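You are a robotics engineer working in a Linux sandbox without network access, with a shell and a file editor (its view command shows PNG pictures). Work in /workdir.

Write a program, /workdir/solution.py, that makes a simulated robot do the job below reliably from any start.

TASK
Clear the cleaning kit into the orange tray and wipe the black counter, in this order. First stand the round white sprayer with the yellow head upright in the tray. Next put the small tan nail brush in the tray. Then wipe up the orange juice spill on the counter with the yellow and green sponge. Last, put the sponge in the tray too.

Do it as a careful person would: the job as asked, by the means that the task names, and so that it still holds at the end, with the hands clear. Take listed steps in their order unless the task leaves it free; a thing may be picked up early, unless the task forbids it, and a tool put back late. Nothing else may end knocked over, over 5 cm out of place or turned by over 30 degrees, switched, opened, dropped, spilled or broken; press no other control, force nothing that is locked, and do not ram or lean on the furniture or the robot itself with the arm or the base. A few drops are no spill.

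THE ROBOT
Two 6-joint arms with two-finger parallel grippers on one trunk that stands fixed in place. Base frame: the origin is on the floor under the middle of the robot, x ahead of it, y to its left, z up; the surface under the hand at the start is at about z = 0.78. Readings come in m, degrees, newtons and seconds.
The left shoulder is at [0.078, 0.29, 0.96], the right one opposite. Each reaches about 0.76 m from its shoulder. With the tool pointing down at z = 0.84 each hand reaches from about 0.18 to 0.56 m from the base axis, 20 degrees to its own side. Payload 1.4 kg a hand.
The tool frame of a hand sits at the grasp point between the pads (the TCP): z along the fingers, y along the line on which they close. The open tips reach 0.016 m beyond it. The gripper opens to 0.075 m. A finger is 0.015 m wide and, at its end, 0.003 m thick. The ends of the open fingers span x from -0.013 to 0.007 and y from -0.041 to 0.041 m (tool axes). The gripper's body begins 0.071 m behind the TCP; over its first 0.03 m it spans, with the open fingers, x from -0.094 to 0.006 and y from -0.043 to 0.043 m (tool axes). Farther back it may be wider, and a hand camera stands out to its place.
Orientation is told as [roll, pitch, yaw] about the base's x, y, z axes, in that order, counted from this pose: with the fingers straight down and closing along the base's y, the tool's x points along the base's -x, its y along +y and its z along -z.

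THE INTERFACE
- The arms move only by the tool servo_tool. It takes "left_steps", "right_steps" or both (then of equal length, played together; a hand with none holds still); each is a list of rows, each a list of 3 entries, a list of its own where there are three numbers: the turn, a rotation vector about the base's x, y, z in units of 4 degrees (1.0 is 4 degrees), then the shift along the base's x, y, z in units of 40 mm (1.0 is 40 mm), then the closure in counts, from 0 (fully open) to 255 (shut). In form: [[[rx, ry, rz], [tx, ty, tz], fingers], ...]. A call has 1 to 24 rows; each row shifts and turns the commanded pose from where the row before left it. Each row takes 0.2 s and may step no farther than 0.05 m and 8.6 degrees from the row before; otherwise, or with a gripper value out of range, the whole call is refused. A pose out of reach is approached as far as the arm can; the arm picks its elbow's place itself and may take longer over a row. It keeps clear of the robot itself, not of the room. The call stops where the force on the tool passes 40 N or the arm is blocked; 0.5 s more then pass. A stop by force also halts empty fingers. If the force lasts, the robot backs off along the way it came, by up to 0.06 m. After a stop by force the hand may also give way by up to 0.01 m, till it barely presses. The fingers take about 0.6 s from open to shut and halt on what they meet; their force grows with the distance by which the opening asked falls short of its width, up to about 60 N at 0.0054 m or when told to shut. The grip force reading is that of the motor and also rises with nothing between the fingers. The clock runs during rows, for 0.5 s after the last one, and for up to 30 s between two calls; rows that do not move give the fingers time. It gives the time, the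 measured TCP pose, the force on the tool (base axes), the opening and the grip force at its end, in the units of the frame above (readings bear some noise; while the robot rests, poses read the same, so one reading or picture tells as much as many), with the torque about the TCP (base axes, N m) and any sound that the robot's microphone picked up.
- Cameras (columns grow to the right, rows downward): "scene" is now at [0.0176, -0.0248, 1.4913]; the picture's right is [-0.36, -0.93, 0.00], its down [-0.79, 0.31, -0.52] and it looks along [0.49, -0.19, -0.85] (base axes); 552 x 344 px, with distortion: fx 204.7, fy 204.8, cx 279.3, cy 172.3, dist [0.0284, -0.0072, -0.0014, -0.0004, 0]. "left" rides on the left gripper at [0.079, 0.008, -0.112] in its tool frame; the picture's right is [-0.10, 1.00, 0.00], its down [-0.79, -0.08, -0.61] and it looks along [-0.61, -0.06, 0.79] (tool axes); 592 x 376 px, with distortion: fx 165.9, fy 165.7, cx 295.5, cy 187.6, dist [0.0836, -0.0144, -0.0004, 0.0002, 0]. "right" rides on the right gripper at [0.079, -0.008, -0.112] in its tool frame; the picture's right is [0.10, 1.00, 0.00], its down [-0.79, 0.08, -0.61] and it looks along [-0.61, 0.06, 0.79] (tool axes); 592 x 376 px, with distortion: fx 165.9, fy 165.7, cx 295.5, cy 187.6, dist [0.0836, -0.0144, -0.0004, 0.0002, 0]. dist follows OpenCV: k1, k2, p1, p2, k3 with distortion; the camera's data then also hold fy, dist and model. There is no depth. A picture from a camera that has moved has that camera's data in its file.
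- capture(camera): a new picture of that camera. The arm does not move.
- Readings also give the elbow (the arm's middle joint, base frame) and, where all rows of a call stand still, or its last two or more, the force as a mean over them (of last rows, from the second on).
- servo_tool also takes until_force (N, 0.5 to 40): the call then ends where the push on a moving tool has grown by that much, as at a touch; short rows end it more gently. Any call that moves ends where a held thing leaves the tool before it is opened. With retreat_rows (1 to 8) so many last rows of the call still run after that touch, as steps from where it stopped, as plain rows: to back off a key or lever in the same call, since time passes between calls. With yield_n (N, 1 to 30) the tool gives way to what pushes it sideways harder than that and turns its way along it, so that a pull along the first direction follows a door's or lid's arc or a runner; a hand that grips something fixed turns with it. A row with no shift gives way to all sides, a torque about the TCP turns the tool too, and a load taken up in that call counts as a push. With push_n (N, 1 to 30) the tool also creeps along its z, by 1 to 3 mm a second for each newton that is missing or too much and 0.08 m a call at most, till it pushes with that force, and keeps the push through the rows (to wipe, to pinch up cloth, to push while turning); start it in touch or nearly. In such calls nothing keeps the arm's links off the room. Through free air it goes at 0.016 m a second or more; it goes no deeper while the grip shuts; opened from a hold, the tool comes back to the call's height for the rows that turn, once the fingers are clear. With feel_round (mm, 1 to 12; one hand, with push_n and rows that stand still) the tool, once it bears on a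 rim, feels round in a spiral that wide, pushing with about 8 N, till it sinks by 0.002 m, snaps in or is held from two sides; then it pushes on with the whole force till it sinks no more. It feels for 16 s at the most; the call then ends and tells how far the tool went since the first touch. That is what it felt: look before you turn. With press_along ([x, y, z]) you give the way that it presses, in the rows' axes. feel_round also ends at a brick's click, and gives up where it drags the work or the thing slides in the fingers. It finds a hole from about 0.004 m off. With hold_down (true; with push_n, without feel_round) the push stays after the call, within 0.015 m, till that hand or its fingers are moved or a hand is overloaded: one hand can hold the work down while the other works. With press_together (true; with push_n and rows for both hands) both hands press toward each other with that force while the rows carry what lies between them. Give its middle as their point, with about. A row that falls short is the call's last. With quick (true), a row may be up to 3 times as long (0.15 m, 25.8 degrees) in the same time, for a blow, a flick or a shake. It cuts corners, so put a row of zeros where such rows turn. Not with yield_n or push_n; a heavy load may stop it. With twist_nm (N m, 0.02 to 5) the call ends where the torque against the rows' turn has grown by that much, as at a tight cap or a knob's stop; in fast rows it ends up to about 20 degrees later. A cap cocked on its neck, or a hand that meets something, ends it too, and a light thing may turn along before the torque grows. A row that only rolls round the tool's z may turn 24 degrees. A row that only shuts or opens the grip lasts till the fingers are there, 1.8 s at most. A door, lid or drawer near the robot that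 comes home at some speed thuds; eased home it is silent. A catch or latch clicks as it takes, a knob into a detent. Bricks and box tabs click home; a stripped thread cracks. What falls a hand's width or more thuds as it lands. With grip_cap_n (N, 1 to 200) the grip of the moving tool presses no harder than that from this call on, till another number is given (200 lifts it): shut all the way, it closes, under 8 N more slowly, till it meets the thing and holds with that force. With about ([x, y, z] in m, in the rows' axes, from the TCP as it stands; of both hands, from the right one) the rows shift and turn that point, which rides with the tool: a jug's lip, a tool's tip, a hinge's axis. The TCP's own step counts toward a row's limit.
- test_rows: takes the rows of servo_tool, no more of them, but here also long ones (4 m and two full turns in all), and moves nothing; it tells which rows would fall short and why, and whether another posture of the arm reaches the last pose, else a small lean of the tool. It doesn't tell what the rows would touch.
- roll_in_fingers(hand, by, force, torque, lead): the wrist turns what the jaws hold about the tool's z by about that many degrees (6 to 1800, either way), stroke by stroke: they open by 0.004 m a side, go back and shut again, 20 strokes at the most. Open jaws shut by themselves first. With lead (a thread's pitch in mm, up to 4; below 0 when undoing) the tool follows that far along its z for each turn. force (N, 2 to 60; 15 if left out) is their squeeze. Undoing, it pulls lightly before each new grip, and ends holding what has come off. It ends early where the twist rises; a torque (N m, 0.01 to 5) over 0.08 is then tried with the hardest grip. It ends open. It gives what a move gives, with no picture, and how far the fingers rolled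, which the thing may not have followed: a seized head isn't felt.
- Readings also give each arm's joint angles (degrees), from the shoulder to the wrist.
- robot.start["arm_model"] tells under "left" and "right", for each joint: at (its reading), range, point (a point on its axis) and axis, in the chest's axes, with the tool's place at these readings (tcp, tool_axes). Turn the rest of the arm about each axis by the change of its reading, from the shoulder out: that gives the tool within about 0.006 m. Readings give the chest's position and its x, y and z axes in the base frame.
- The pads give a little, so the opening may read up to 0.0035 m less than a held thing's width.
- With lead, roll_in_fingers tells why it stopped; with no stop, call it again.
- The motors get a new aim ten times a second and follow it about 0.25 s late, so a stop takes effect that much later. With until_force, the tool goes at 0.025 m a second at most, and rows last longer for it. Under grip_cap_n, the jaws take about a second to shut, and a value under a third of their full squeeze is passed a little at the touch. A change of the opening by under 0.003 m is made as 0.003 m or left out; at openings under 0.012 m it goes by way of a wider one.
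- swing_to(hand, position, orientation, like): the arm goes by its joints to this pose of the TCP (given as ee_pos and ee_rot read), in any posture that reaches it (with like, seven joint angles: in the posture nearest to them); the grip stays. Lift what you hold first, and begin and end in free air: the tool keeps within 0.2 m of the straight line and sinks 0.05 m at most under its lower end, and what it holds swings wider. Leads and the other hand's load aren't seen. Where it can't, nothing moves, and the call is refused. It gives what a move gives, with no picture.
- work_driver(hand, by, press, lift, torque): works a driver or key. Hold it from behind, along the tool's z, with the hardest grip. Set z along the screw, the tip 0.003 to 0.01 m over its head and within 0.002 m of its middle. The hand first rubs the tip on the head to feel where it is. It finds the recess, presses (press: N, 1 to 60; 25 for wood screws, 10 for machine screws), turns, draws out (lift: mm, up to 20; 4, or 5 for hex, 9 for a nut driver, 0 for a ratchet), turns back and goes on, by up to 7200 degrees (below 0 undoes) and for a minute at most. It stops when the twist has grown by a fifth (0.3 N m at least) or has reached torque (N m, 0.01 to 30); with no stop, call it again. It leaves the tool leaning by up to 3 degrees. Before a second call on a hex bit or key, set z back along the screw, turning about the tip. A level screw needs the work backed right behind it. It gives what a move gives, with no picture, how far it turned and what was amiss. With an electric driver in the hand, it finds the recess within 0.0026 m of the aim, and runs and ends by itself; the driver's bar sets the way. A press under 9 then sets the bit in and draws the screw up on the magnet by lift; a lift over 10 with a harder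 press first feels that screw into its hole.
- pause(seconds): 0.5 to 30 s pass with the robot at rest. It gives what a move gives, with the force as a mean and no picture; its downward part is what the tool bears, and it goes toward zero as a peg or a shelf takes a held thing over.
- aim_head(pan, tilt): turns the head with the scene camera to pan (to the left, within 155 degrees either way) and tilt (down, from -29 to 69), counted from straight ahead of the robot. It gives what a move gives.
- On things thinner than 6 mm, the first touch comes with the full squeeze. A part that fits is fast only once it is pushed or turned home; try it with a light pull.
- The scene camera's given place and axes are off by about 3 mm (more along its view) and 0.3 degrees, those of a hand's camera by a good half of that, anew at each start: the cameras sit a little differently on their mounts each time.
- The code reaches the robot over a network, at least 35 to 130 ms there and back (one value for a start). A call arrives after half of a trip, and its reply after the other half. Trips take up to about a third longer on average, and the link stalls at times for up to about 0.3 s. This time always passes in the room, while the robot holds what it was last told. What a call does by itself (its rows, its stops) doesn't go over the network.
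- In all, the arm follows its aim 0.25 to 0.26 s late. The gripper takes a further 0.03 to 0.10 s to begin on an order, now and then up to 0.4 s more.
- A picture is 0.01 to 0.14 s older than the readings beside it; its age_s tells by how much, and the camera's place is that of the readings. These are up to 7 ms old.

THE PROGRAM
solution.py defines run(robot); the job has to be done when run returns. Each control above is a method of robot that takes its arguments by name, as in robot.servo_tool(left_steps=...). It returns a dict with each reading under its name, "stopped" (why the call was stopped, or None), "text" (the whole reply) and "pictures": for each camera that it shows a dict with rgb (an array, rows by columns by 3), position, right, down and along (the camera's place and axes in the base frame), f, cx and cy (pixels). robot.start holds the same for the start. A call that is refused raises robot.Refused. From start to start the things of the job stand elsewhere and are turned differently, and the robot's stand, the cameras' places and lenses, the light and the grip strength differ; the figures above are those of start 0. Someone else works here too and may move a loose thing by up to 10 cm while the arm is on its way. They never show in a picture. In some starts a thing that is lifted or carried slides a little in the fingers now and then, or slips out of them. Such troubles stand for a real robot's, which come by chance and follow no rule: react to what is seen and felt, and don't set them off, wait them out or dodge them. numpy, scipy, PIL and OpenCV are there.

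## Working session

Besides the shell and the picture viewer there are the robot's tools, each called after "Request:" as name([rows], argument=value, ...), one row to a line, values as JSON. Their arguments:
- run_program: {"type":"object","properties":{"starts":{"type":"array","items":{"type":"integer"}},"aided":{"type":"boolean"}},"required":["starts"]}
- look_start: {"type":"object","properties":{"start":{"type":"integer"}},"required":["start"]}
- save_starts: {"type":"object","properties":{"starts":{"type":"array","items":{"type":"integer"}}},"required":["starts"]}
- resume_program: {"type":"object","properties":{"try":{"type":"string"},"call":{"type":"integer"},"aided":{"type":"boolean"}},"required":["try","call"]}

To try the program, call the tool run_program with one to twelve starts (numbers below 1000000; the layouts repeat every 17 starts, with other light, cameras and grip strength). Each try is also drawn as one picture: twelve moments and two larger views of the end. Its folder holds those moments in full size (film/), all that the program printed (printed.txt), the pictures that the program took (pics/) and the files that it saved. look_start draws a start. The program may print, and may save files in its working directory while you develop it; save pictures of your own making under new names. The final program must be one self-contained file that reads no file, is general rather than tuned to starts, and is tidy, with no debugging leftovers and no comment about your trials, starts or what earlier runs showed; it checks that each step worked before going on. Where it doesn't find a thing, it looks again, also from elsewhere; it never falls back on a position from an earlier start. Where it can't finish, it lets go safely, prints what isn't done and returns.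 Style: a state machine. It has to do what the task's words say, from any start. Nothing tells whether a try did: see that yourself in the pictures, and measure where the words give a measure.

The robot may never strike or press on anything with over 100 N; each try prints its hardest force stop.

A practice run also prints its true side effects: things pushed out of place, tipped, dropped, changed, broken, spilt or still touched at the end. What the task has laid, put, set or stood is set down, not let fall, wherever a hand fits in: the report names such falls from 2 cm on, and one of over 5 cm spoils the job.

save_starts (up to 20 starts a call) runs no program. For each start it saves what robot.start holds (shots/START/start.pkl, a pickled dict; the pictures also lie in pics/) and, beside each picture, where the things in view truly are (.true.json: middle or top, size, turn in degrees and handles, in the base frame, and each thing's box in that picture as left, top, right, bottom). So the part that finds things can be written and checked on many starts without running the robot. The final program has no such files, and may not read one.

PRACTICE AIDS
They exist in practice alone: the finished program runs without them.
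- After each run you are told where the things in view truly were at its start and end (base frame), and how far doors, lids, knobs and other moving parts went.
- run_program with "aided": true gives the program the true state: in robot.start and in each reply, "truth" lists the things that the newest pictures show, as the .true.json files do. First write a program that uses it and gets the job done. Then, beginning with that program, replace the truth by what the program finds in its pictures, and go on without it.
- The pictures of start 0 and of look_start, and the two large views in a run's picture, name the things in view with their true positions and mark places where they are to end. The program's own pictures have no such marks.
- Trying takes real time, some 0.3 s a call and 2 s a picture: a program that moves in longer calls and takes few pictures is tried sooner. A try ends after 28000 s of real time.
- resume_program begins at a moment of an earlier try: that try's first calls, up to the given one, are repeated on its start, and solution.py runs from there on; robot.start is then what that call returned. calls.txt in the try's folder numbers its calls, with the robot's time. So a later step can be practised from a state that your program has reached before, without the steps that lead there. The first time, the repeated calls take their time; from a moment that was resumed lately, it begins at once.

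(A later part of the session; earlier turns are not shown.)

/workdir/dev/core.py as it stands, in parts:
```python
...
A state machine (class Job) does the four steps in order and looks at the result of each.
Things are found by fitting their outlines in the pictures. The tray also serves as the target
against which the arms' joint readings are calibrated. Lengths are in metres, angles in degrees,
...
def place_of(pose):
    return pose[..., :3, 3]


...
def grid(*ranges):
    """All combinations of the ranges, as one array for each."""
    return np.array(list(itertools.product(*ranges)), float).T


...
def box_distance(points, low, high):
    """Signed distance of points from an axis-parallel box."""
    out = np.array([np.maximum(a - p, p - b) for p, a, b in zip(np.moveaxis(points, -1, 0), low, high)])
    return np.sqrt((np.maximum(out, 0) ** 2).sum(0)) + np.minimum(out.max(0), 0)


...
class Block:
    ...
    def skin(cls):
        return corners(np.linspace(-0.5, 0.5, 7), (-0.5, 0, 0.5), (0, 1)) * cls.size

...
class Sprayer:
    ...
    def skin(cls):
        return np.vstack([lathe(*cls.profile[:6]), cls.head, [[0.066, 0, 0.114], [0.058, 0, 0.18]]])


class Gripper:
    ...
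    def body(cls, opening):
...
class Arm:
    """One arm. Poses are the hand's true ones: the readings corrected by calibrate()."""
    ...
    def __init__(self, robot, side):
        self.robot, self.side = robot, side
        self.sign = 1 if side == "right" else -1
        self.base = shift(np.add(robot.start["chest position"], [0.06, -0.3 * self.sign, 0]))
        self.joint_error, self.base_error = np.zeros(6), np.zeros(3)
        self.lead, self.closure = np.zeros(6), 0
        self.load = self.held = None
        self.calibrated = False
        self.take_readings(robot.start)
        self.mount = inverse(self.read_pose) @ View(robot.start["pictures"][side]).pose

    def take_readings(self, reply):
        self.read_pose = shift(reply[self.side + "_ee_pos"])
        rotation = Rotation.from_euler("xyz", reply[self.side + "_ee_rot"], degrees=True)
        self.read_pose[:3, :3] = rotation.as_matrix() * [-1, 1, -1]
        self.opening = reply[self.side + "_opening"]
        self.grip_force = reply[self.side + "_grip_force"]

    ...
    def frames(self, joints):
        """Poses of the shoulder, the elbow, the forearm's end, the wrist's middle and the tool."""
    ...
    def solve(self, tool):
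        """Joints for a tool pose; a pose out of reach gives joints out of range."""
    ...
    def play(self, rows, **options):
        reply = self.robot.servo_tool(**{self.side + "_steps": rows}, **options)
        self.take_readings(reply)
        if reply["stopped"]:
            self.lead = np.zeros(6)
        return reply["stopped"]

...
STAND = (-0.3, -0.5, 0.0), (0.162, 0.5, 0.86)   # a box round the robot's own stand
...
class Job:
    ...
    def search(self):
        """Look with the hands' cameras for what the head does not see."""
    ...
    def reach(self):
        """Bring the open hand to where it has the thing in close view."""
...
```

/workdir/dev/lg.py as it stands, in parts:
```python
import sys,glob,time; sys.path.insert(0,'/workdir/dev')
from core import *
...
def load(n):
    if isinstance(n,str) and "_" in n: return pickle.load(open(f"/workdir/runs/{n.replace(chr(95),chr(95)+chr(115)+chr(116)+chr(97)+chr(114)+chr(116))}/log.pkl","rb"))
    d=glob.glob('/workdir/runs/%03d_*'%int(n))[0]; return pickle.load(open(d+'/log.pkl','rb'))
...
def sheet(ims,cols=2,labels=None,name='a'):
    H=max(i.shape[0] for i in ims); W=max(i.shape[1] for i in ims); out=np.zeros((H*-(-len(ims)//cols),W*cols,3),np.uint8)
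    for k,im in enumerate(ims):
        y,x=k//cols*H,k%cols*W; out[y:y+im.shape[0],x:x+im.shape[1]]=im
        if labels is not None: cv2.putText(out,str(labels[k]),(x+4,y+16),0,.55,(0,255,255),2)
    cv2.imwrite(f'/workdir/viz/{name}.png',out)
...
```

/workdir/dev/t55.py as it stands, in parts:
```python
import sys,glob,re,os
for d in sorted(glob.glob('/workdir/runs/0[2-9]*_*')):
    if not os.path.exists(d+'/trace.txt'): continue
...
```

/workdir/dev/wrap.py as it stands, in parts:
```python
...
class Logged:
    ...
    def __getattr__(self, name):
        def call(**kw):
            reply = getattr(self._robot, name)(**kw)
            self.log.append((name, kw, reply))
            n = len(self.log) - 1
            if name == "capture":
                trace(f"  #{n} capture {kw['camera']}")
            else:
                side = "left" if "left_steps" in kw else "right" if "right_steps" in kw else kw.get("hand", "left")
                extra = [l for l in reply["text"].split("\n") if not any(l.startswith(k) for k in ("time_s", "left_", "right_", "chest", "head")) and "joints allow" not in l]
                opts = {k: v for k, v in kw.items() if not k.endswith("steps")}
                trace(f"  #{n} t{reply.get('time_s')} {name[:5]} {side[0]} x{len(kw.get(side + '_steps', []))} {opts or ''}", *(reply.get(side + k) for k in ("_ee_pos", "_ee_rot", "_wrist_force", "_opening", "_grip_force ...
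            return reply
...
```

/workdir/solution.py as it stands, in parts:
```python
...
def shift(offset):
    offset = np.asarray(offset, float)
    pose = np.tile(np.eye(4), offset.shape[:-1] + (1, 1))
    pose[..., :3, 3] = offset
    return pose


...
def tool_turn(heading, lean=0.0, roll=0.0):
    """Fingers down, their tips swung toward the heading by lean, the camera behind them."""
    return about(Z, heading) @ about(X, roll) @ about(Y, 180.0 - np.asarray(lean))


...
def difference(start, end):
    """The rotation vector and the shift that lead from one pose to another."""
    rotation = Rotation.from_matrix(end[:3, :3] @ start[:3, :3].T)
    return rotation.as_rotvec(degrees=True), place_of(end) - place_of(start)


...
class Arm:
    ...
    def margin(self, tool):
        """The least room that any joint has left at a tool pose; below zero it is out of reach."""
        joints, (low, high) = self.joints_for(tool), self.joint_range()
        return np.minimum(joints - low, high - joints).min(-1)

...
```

View /workdir/runs/035_start86010/film.png

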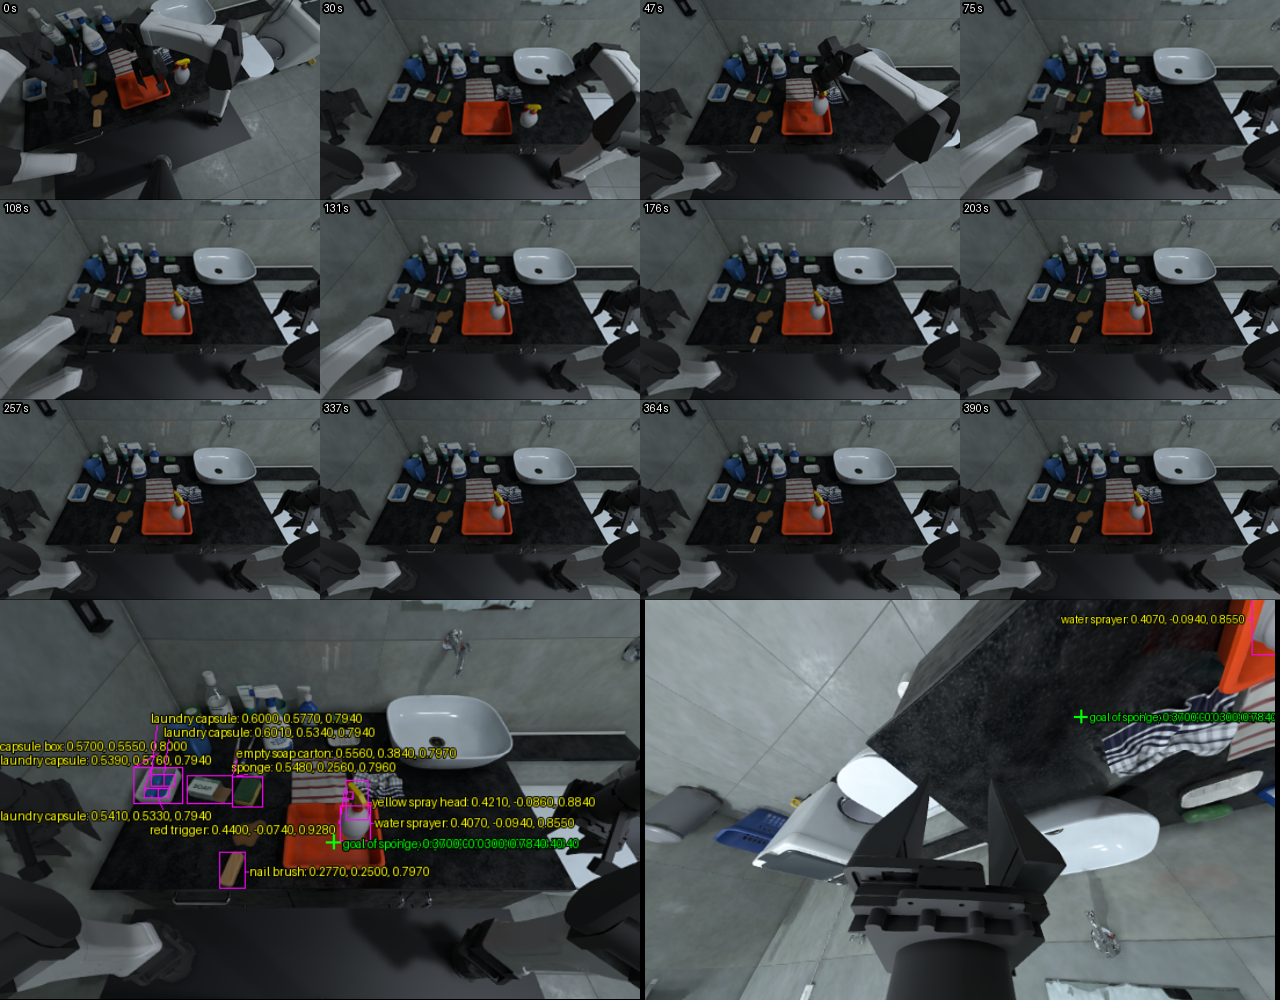

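```bash
cd /workdir; cat > dev/t60.py <<'EOF'
import sys; sys.path.insert(0,'/workdir/dev')
from lg import *
import core,os,re,collections
class R:
    def __init__(s,st): s.start=st
cnt=collections.Counter(); rows=[]; allp=[]
for d in sorted(glob.glob('/workdir/runs/0[2-9]*_*')):
    if not os.path.exists(d+'/log.pkl'): continue
    log=pickle.load(open(d+'/log.pkl','rb'))
    if 'chest position' not in log[0][2]: continue
    arms={s:Arm(R(log[0][2]),s) for s in ('left','right')} if 'left' in log[0][2]['pictures'] else None
    if arms is None: continue
    last=None
    for i,(n,kw,r) in enumerate(log):
        if n!='servo_tool' or not isinstance(r,dict): continue
        side='left' if 'left_steps' in kw else 'right'
        a=arms[side]; a.take_readings(r); q=a.solve(a.read_pose); F=a.frames(q)
        m=re.search(r'out of reach[^\n]*',r.get('text',''))
        allp.append((side,q,bool(m and 'meet' in m[0])))
        if m:
            why=re.sub(r'\d+','N',m[0]); cnt[why[:140]]+=1
            key=(d,tuple(np.round(q/3)))
            if 'meet' in why and key!=last:
                last=key; print(os.path.basename(d),i,side,q.round(0),'end',place_of(F[2]).round(3),'wrist',place_of(F[3]).round(3),'tcp',place_of(F[4]).round(3), log[0][2]['chest position'])
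for k,v in cnt.most_common(): print(v,k)
pickle.dump(allp,open('/workdir/dev/allq.pkl','wb'))
EOF
python3 dev/t60.py; python3 - <<'EOF'
import pickle
log=pickle.load(open('/workdir/runs/035_start86010/log.pkl','rb'))
print(log[50][2]['text'])
EOF
ls dev; grep -ln test_rows dev/*.py
```

```text
021_start5005 50 left [ 13. -17. 141.  40.  92.   5.] end [0.233 0.259 1.124] wrist [0.253 0.254 1.053] tcp [0.258 0.256 0.881] [-0.0, -0.0, 0.9598]
029_start41 94 left [ 40. -11. 157.   4. 107.  23.] end [0.179 0.2   1.049] wrist [0.207 0.176 0.985] tcp [0.265 0.172 0.823] [0.0001, -0.0, 0.9598]
029_start41 128 left [ 36.  -1. 151.   7. 102.  21.] end [0.215 0.189 1.041] wrist [0.238 0.173 0.972] tcp [0.269 0.172 0.803] [0.0001, -0.0, 0.9598]
034_start75011 54 left [ 13. -16. 142.  38.  92.   4.] end [0.234 0.259 1.119] wrist [0.254 0.254 1.048] tcp [0.259 0.255 0.876] [-0.0001, 0.0, 0.96]
034_start75045 57 left [ 11. -17. 143.  37.  90.   2.] end [0.234 0.265 1.117] wrist [0.255 0.26  1.046] tcp [0.261 0.259 0.874] [-0.0001, 0.0, 0.96]
035_start86010 50 left [ 12. -18. 141.  40.  91.   3.] end [0.231 0.263 1.128] wrist [0.253 0.259 1.058] tcp [0.26  0.258 0.886] [0.0, 0.0001, 0.96]
035_start86010 78 left [  8. -19. 141.  41.  91.   1.] end [0.233 0.275 1.131] wrist [0.254 0.272 1.061] tcp [0.261 0.272 0.889] [0.0, 0.0001, 0.96]
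035_start86010 164 left [  8. -19. 141.  40.  91.   1.] end [0.233 0.275 1.13 ] wrist [0.255 0.272 1.059] tcp [0.263 0.272 0.887] [0.0, 0.0001, 0.96]
035_start86010 190 left [  8. -19. 140.  42.  91.  -0.] end [0.233 0.276 1.132] wrist [0.254 0.273 1.062] tcp [0.26  0.274 0.89 ] [0.0, 0.0001, 0.96]
035_start86010 220 left [  7. -19. 141.  41.  90.  -0.] end [0.232 0.277 1.131] wrist [0.254 0.275 1.061] tcp [0.262 0.275 0.889] [0.0, 0.0001, 0.96]
035_start86010 221 left [  8. -19. 141.  41.  90.  -0.] end [0.232 0.277 1.131] wrist [0.254 0.274 1.061] tcp [0.262 0.274 0.889] [0.0, 0.0001, 0.96]
035_start86010 248 left [  9. -19. 141.  40.  91.   1.] end [0.232 0.273 1.13 ] wrist [0.254 0.269 1.059] tcp [0.262 0.27  0.888] [0.0, 0.0001, 0.96]
035_start86010 274 left [  9. -19. 141.  41.  90.   0.] end [0.233 0.273 1.13 ] wrist [0.254 0.27  1.06 ] tcp [0.261 0.27  0.888] [0.0, 0.0001, 0.96]
035_start86010 278 left [  9. -19. 141.  40.  90.   0.] end [0.233 0.273 1.13 ] wrist [0.254 0.27  1.059] tcp [0.262 0.27  0.888] [0.0, 0.0001, 0.96]
035_start86010 330 left [  8. -19. 141.  41.  90.   0.] end [0.233 0.276 1.131] wrist [0.255 0.273 1.061] tcp [0.261 0.272 0.889] [0.0, 0.0001, 0.96]
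260 out of reach, approached as far as the arm can: row N (row N: the arm would meet the robot's body; short by N.N m and N.N degrees)
6 out of reach, approached as far as the arm can: row N (row N: joint N at its end (N is at the shoulder); short by N.N m and N.N degrees)
1 out of reach, approached as far as the arm can: row N (row N: the arm can't take that pose from this posture; short by N.N m and N.N degrees
time_s: 73.8
left_ee_pos: [0.2598, 0.2584, 0.8858]
left_ee_rot: [0.3, -17.2, -9.0]
left_wrist_force: [3.6, -2.4, 1.8]
left_wrist_torque: [0.15, 0.54, 0.11]
left_opening: 0.0622
left_grip_force: 0.1
left_joint angles: [12.1, -18.3, 0.0, 141.1, 40.1, 91.2, 3.0]
left_elbow: [-0.002, 0.313, 1.2109]
left hand out of reach, approached as far as the arm can: row 13 (row 13: the arm would meet the robot's body; short by 0.009 m and 0.0 degrees)
right_ee_pos: [0.2474, -0.48, 1.0334]
right_ee_rot: [1.9, -16.0, -40.1]
right_wrist_force: [-0.3, 0.4, -1.2]
right_wrist_torque: [-0.03, -0.02, -0.03]
right_opening: 0.05
right_grip_force: 0.1
right_joint angles: [-45.1, -6.5, 0.0, 97.8, 72.9, 86.7, -4.8]
right_elbow: [0.053, -0.2932, 1.222]
left joints allow a turn about the tool's z of: [130.0, -120.0]
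chest position: [0.0, 0.0001, 0.96]
chest axes: [[1.0, 0.0, 0.0], [0.0, 1.0, 0.0], [0.0, 0.0, 1.0]]
head pan, tilt: [0.0, 55.0]
_tmp.py
allq.pkl
base0.py
build.py
cam.py
core.py
core_old.py
ed.py
kin.py
lg.py
mk.py
per.py
src_before_turn
t1.py
t10.py
t11.py
t12.py
t13.py
t14.py
t15.py
t16.py
t17.py
t18.py
t19.py
t2.py
t20.py
t21.py
t22.py
t23.py
t24.py
t25.py
t26.py
t27.py
t28.py
t29.py
t3.py
t30.py
t31.py
t32.py
t33.py
t34.py
t35.py
t36.py
t37.py
t38.py
t39.py
t4.py
t40.py
t41.py
t42.py
t43.py
t44.py
t45.py
t46.py
t47.py
t48.py
t49.py
t5.py
t50.py
t51.py
t52.py
t53.py
t54.py
t55.py
t56.py
t57.py
t58.py
t59.py
t6.py
t60.py
t7.py
t8.py
t9.py
tr.sh
wrap.py
x1.py
x2.py
x3.py
x4.py
x_flip.py
x_search.py
x_state.py
x_turn.py
```

```bash
cd /workdir; cat dev/build.py; cat dev/x_search.py | head -30; cat > dev/x_body.py <<'EOF'

def run(robot):
    import pickle
    arm = Arm(robot, "left")
    rng = np.random.default_rng(1)
    out = []
    def row(a, b):
        rotvec, offset = difference(a, b)
        return [(rotvec / 4).tolist(), (offset / 0.04).tolist(), 40]
    start = arm.read_pose
    while len(out) < 500:
        y, z = rng.uniform(0.0, 0.5), rng.uniform(0.80, 0.95)
        bearing = np.degrees(np.arctan2(y - 0.3, 0.2))
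        heading, lean, roll = bearing + rng.uniform(-100, 100), rng.uniform(-20, 45), rng.uniform(-10, 10)
        safe = shift([0.40, y, z]) @ tool_turn(heading, lean, roll)
        far = shift([-0.28, 0, 0]) @ safe
        if arm.margin(safe) < 3:
            continue
        r = robot.test_rows(left_steps=[row(start, safe), row(safe, far)])
        if len(out) < 4: print(r["text"])
        out.append((safe, far, r["text"]))
    pickle.dump(out, open("body.pkl", "wb"))
EOF
python3 dev/build.py final; cat dev/x_body.py >> solution.py
```

```text
import glob, sys
src=''.join(open(f).read() for f in sorted(glob.glob('/workdir/src/[0-9]*.py')))
open('/workdir/dev/core.py','w').write(src)
mode=sys.argv[1] if len(sys.argv)>1 else 'dev'
if mode=='final': open('/workdir/solution.py','w').write(src)
elif mode!='core': open('/workdir/solution.py','w').write(src+open('/workdir/dev/wrap.py').read()+(open(sys.argv[2]).read() if len(sys.argv)>2 else ''))

@_wrapped
def run(robot):
    # the head is made blind to the brush and the sponge, so that the hands have to find them
    _ts = Job.take_stock
    def ts(self, view):
        known = set(self.things)
        _ts(self, view)
        if view.value.shape[0] == 344:
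            for k in list(self.things):
                if k not in known and k in (Brush, Sponge) and not self.stowed(k):
                    del self.things[k]
    Job.take_stock = ts
    Job(robot).run()
```

Request:
run_program(starts=[7])

```text
start 7: the program ran to its end; ended at 52 s after 500 calls; force stops 0; side effects: sponge was laid on the spill, not wiped over it; picture: runs/036_start7/film.png
truly, at the start (base frame, m): water sprayer middle [0.36, -0.27, 0.851], turned -90.0 degrees; tray top [0.37, -0.03, 0.784], turned -90.0 degrees; nail brush middle [0.277, 0.25, 0.797], turned 168.0 degrees; sponge middle [0.548, 0.256, 0.796]; red trigger middle [0.36, -0.231, 0.924], turned to -0.0 degrees (shut 0.0, open 20.0); yellow spray head middle [0.36, -0.254, 0.88], turned -90.0 degrees; orange tray middle [0.37, -0.03, 0.809], turned -90.0 degrees; checked cloth middle [0.578, -0.184, 0.792], its own corners [[0.625, -0.123, 0.781], [0.501, -0.095, 0.781], [0.506, -0.281, 0.781], [0.618, -0.243, 0.781]], 52% lying open; empty soap carton middle [0.556, 0.384, 0.797], turned -104.0 degrees; red-striped cloth middle [0.615, 0.015, 0.781], its own corners [[0.504, 0.104, 0.782], [0.515, -0.089, 0.782], [0.725, -0.07, 0.781], [0.712, 0.12, 0.782]], 97% lying open
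truly, at the end (base frame, m): water sprayer middle [0.36, -0.27, 0.851], turned -90.0 degrees; tray top [0.37, -0.03, 0.784], turned -90.0 degrees; nail brush middle [0.277, 0.25, 0.797], turned 168.0 degrees; sponge middle [0.548, 0.256, 0.796]; red trigger middle [0.36, -0.231, 0.924], turned to -0.0 degrees (shut 0.0, open 20.0); yellow spray head middle [0.36, -0.254, 0.88], turned -90.0 degrees; orange tray middle [0.37, -0.03, 0.809], turned -90.0 degrees; checked cloth middle [0.578, -0.184, 0.792], its own corners [[0.625, -0.123, 0.781], [0.501, -0.095, 0.781], [0.506, -0.281, 0.781], [0.618, -0.243, 0.781]], 52% lying open; empty soap carton middle [0.556, 0.384, 0.797], turned -104.0 degrees; red-striped cloth middle [0.615, 0.015, 0.781], its own corners [[0.504, 0.104, 0.782], [0.515, -0.089, 0.782], [0.725, -0.07, 0.781], [0.712, 0.12, 0.782]], 97% lying open
truly, parts that move: red trigger turns from 0 (shut) to 20 (open) degrees: -0 at the start, -0 to -0 on the way, -0 at the end
left hand would fall short: row 2 (row 2: the arm would meet the robot's body; short by 0.061 m and 0.0 degrees; no clear posture reaches the last pose from here)
left hand would fall short: row 2 (row 2: the arm would meet the robot's body; short by 0.073 m and 0.0 degrees; no clear posture reaches the last pose from here; it does with the tool turned by [20.0, 22.0, -5.0] degrees about the base axes)
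left hand would fall short: row 2 (row 2: the arm would meet the robot's body; short by 0.045 m and 0.0 degrees; no clear posture reaches the last pose from here)
left hand would fall short: row 2 (row 2: the arm would meet the robot's body; short by 0.079 m and 0.0 degrees; no clear posture reaches the last pose from here)
```

```bash
cd /workdir; python3 dev/build.py final; cat > dev/t61.py <<'EOF'
import sys; sys.path.insert(0,'/workdir/dev')
from lg import *
import re,collections
out=pickle.load(open('/workdir/runs/036_start7/body.pkl','rb'))
log=load('035_86010')
class R:
    def __init__(s,st): s.start=st
arm=Arm(R(log[0][2]),'left')
print(collections.Counter(re.sub(r'[\d.]+','N',t)[:90] for _,_,t in out))
B=[]
for safe,far,t in out:
    m=re.search(r"^left hand would fall short: row 2 \(row 2: the arm would meet the robot's body; short by ([\d.]+) m and ([\d.]+)",t)
    if m: B.append(shift([float(m[1]),0,0])@far)
B=np.array(B); pickle.dump(B,open('/workdir/dev/B.pkl','wb'))
P=arm.skin(B,0.063); print(B.shape,P.shape)
st=box_distance(P,*STAND).min(-1)
def cyl(P,c,z1):
    r=np.hypot(P[...,0]-c,P[...,1]-.3); return np.hypot(r,np.maximum(P[...,2]-z1,0))
cy=cyl(P,0.06,1.0).min(-1)
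import matplotlib; matplotlib.use('Agg'); import matplotlib.pyplot as plt
f,a=plt.subplots(1,3,figsize=(15,5.5))
a[0].scatter(st,cy,c=B[:,2,3],s=9); a[0].grid(); a[0].set_xlabel('stand'); a[0].set_ylabel('column')
k=cyl(P,.06,1.0).argmin(-1); Q=P[np.arange(len(P)),k]; m=st>0.02
a[1].scatter(Q[m,0],Q[m,1],c=Q[m,2],s=9); a[1].grid(); a[1].axis('equal')
a[2].scatter(np.hypot(Q[m,0]-.06,Q[m,1]-.3),Q[m,2],c=Q[m,1],s=9); a[2].grid(); a[2].axis('equal')
plt.savefig('/workdir/viz/a.png',dpi=80)
EOF
python3 dev/t61.py
```

```text
Counter({"left hand would fall short: row N (row N: the arm would meet the robot's body; short by N ": 338, 'every row is in reach': 92, 'left hand would fall short: row N (row N: the arm would meet the other arm; short by N m a': 36, 'left hand would fall short: row N, N (row N: the arm would meet the other arm; short by N ': 19, 'left hand would fall short: row N (row N: joint N at its end (N is at the shoulder); short': 14, 'left hand would fall short: row N (row N: joint N, N at its end (N is at the shoulder); sh': 1})
(338, 4, 4) (338, 234, 3)Traceback (most recent call last):
  File "/workdir/dev/t61.py", line 20, in <module>
    import matplotlib; matplotlib.use('Agg'); import matplotlib.pyplot as plt
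    ^^^^^^^^^^^^^^^^^
ModuleNotFoundError: No module named 'matplotlib'
```

View /workdir/viz/a.png

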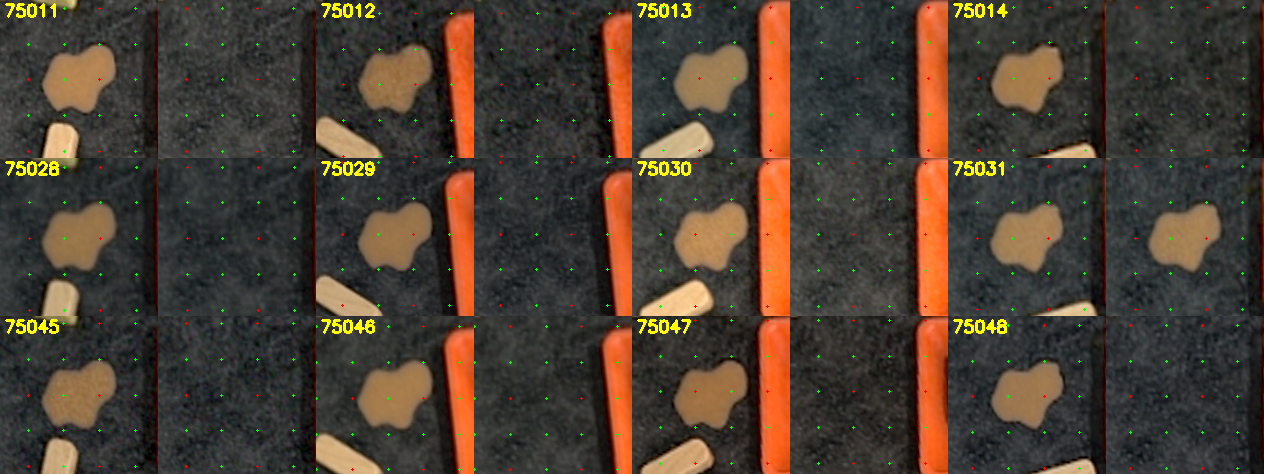

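```bash
cd /workdir; cat >> dev/lg.py <<'EOF'
def scatter(x,y,c,step,size=440):
    im=np.full((size,size,3),255,np.uint8); x=np.asarray(x); y=np.asarray(y)
    lo=np.array([x.min(),y.min()])-step/2; s=(size-40)/(max(np.ptp(x),np.ptp(y))+step)
    px=lambda a,b:(int(35+(a-lo[0])*s),int(size-20-(b-lo[1])*s))
    for v in np.arange(-2,2,step):
        if lo[0]<v<lo[0]+size/s: cv2.line(im,px(v,lo[1]),px(v,lo[1]+size/s),(220,)*3); cv2.putText(im,'%.2f'%v,(px(v,0)[0]-12,size-5),0,.33,(0,0,0))
        if lo[1]<v<lo[1]+size/s: cv2.line(im,px(lo[0],v),px(lo[0]+size/s,v),(220,)*3); cv2.putText(im,'%.2f'%v,(1,px(0,v)[1]+3),0,.33,(0,0,0))
    col=cv2.applyColorMap((255*(c-c.min())/(np.ptp(c)+1e-9)).astype(np.uint8)[:,None],cv2.COLORMAP_JET)[:,0]
    for a,b,k in zip(x,y,col): cv2.circle(im,px(a,b),2,k.tolist(),-1)
    cv2.putText(im,'c %.2f..%.2f'%(c.min(),c.max()),(300,14),0,.4,(0,0,0))
    return im
EOF
sed -i '/^import matplotlib/,$d' dev/t61.py; cat >> dev/t61.py <<'EOF'
k=cyl(P,.06,1.0).argmin(-1); Q=P[np.arange(len(P)),k]; m=st>0.02
sheet([scatter(st,cy,B[:,2,3],.02),scatter(Q[m,0],Q[m,1],Q[m,2],.05),scatter(np.hypot(Q[m,0]-.06,Q[m,1]-.3),Q[m,2],Q[m,1],.02)],3)
EOF
python3 dev/t61.py
```

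```text
Counter({"left hand would fall short: row N (row N: the arm would meet the robot's body; short by N ": 338, 'every row is in reach': 92, 'left hand would fall short: row N (row N: the arm would meet the other arm; short by N m a': 36, 'left hand would fall short: row N, N (row N: the arm would meet the other arm; short by N ': 19, 'left hand would fall short: row N (row N: joint N at its end (N is at the shoulder); short': 14, 'left hand would fall short: row N (row N: joint N, N at its end (N is at the shoulder); sh': 1})
(338, 4, 4) (338, 234, 3)
```

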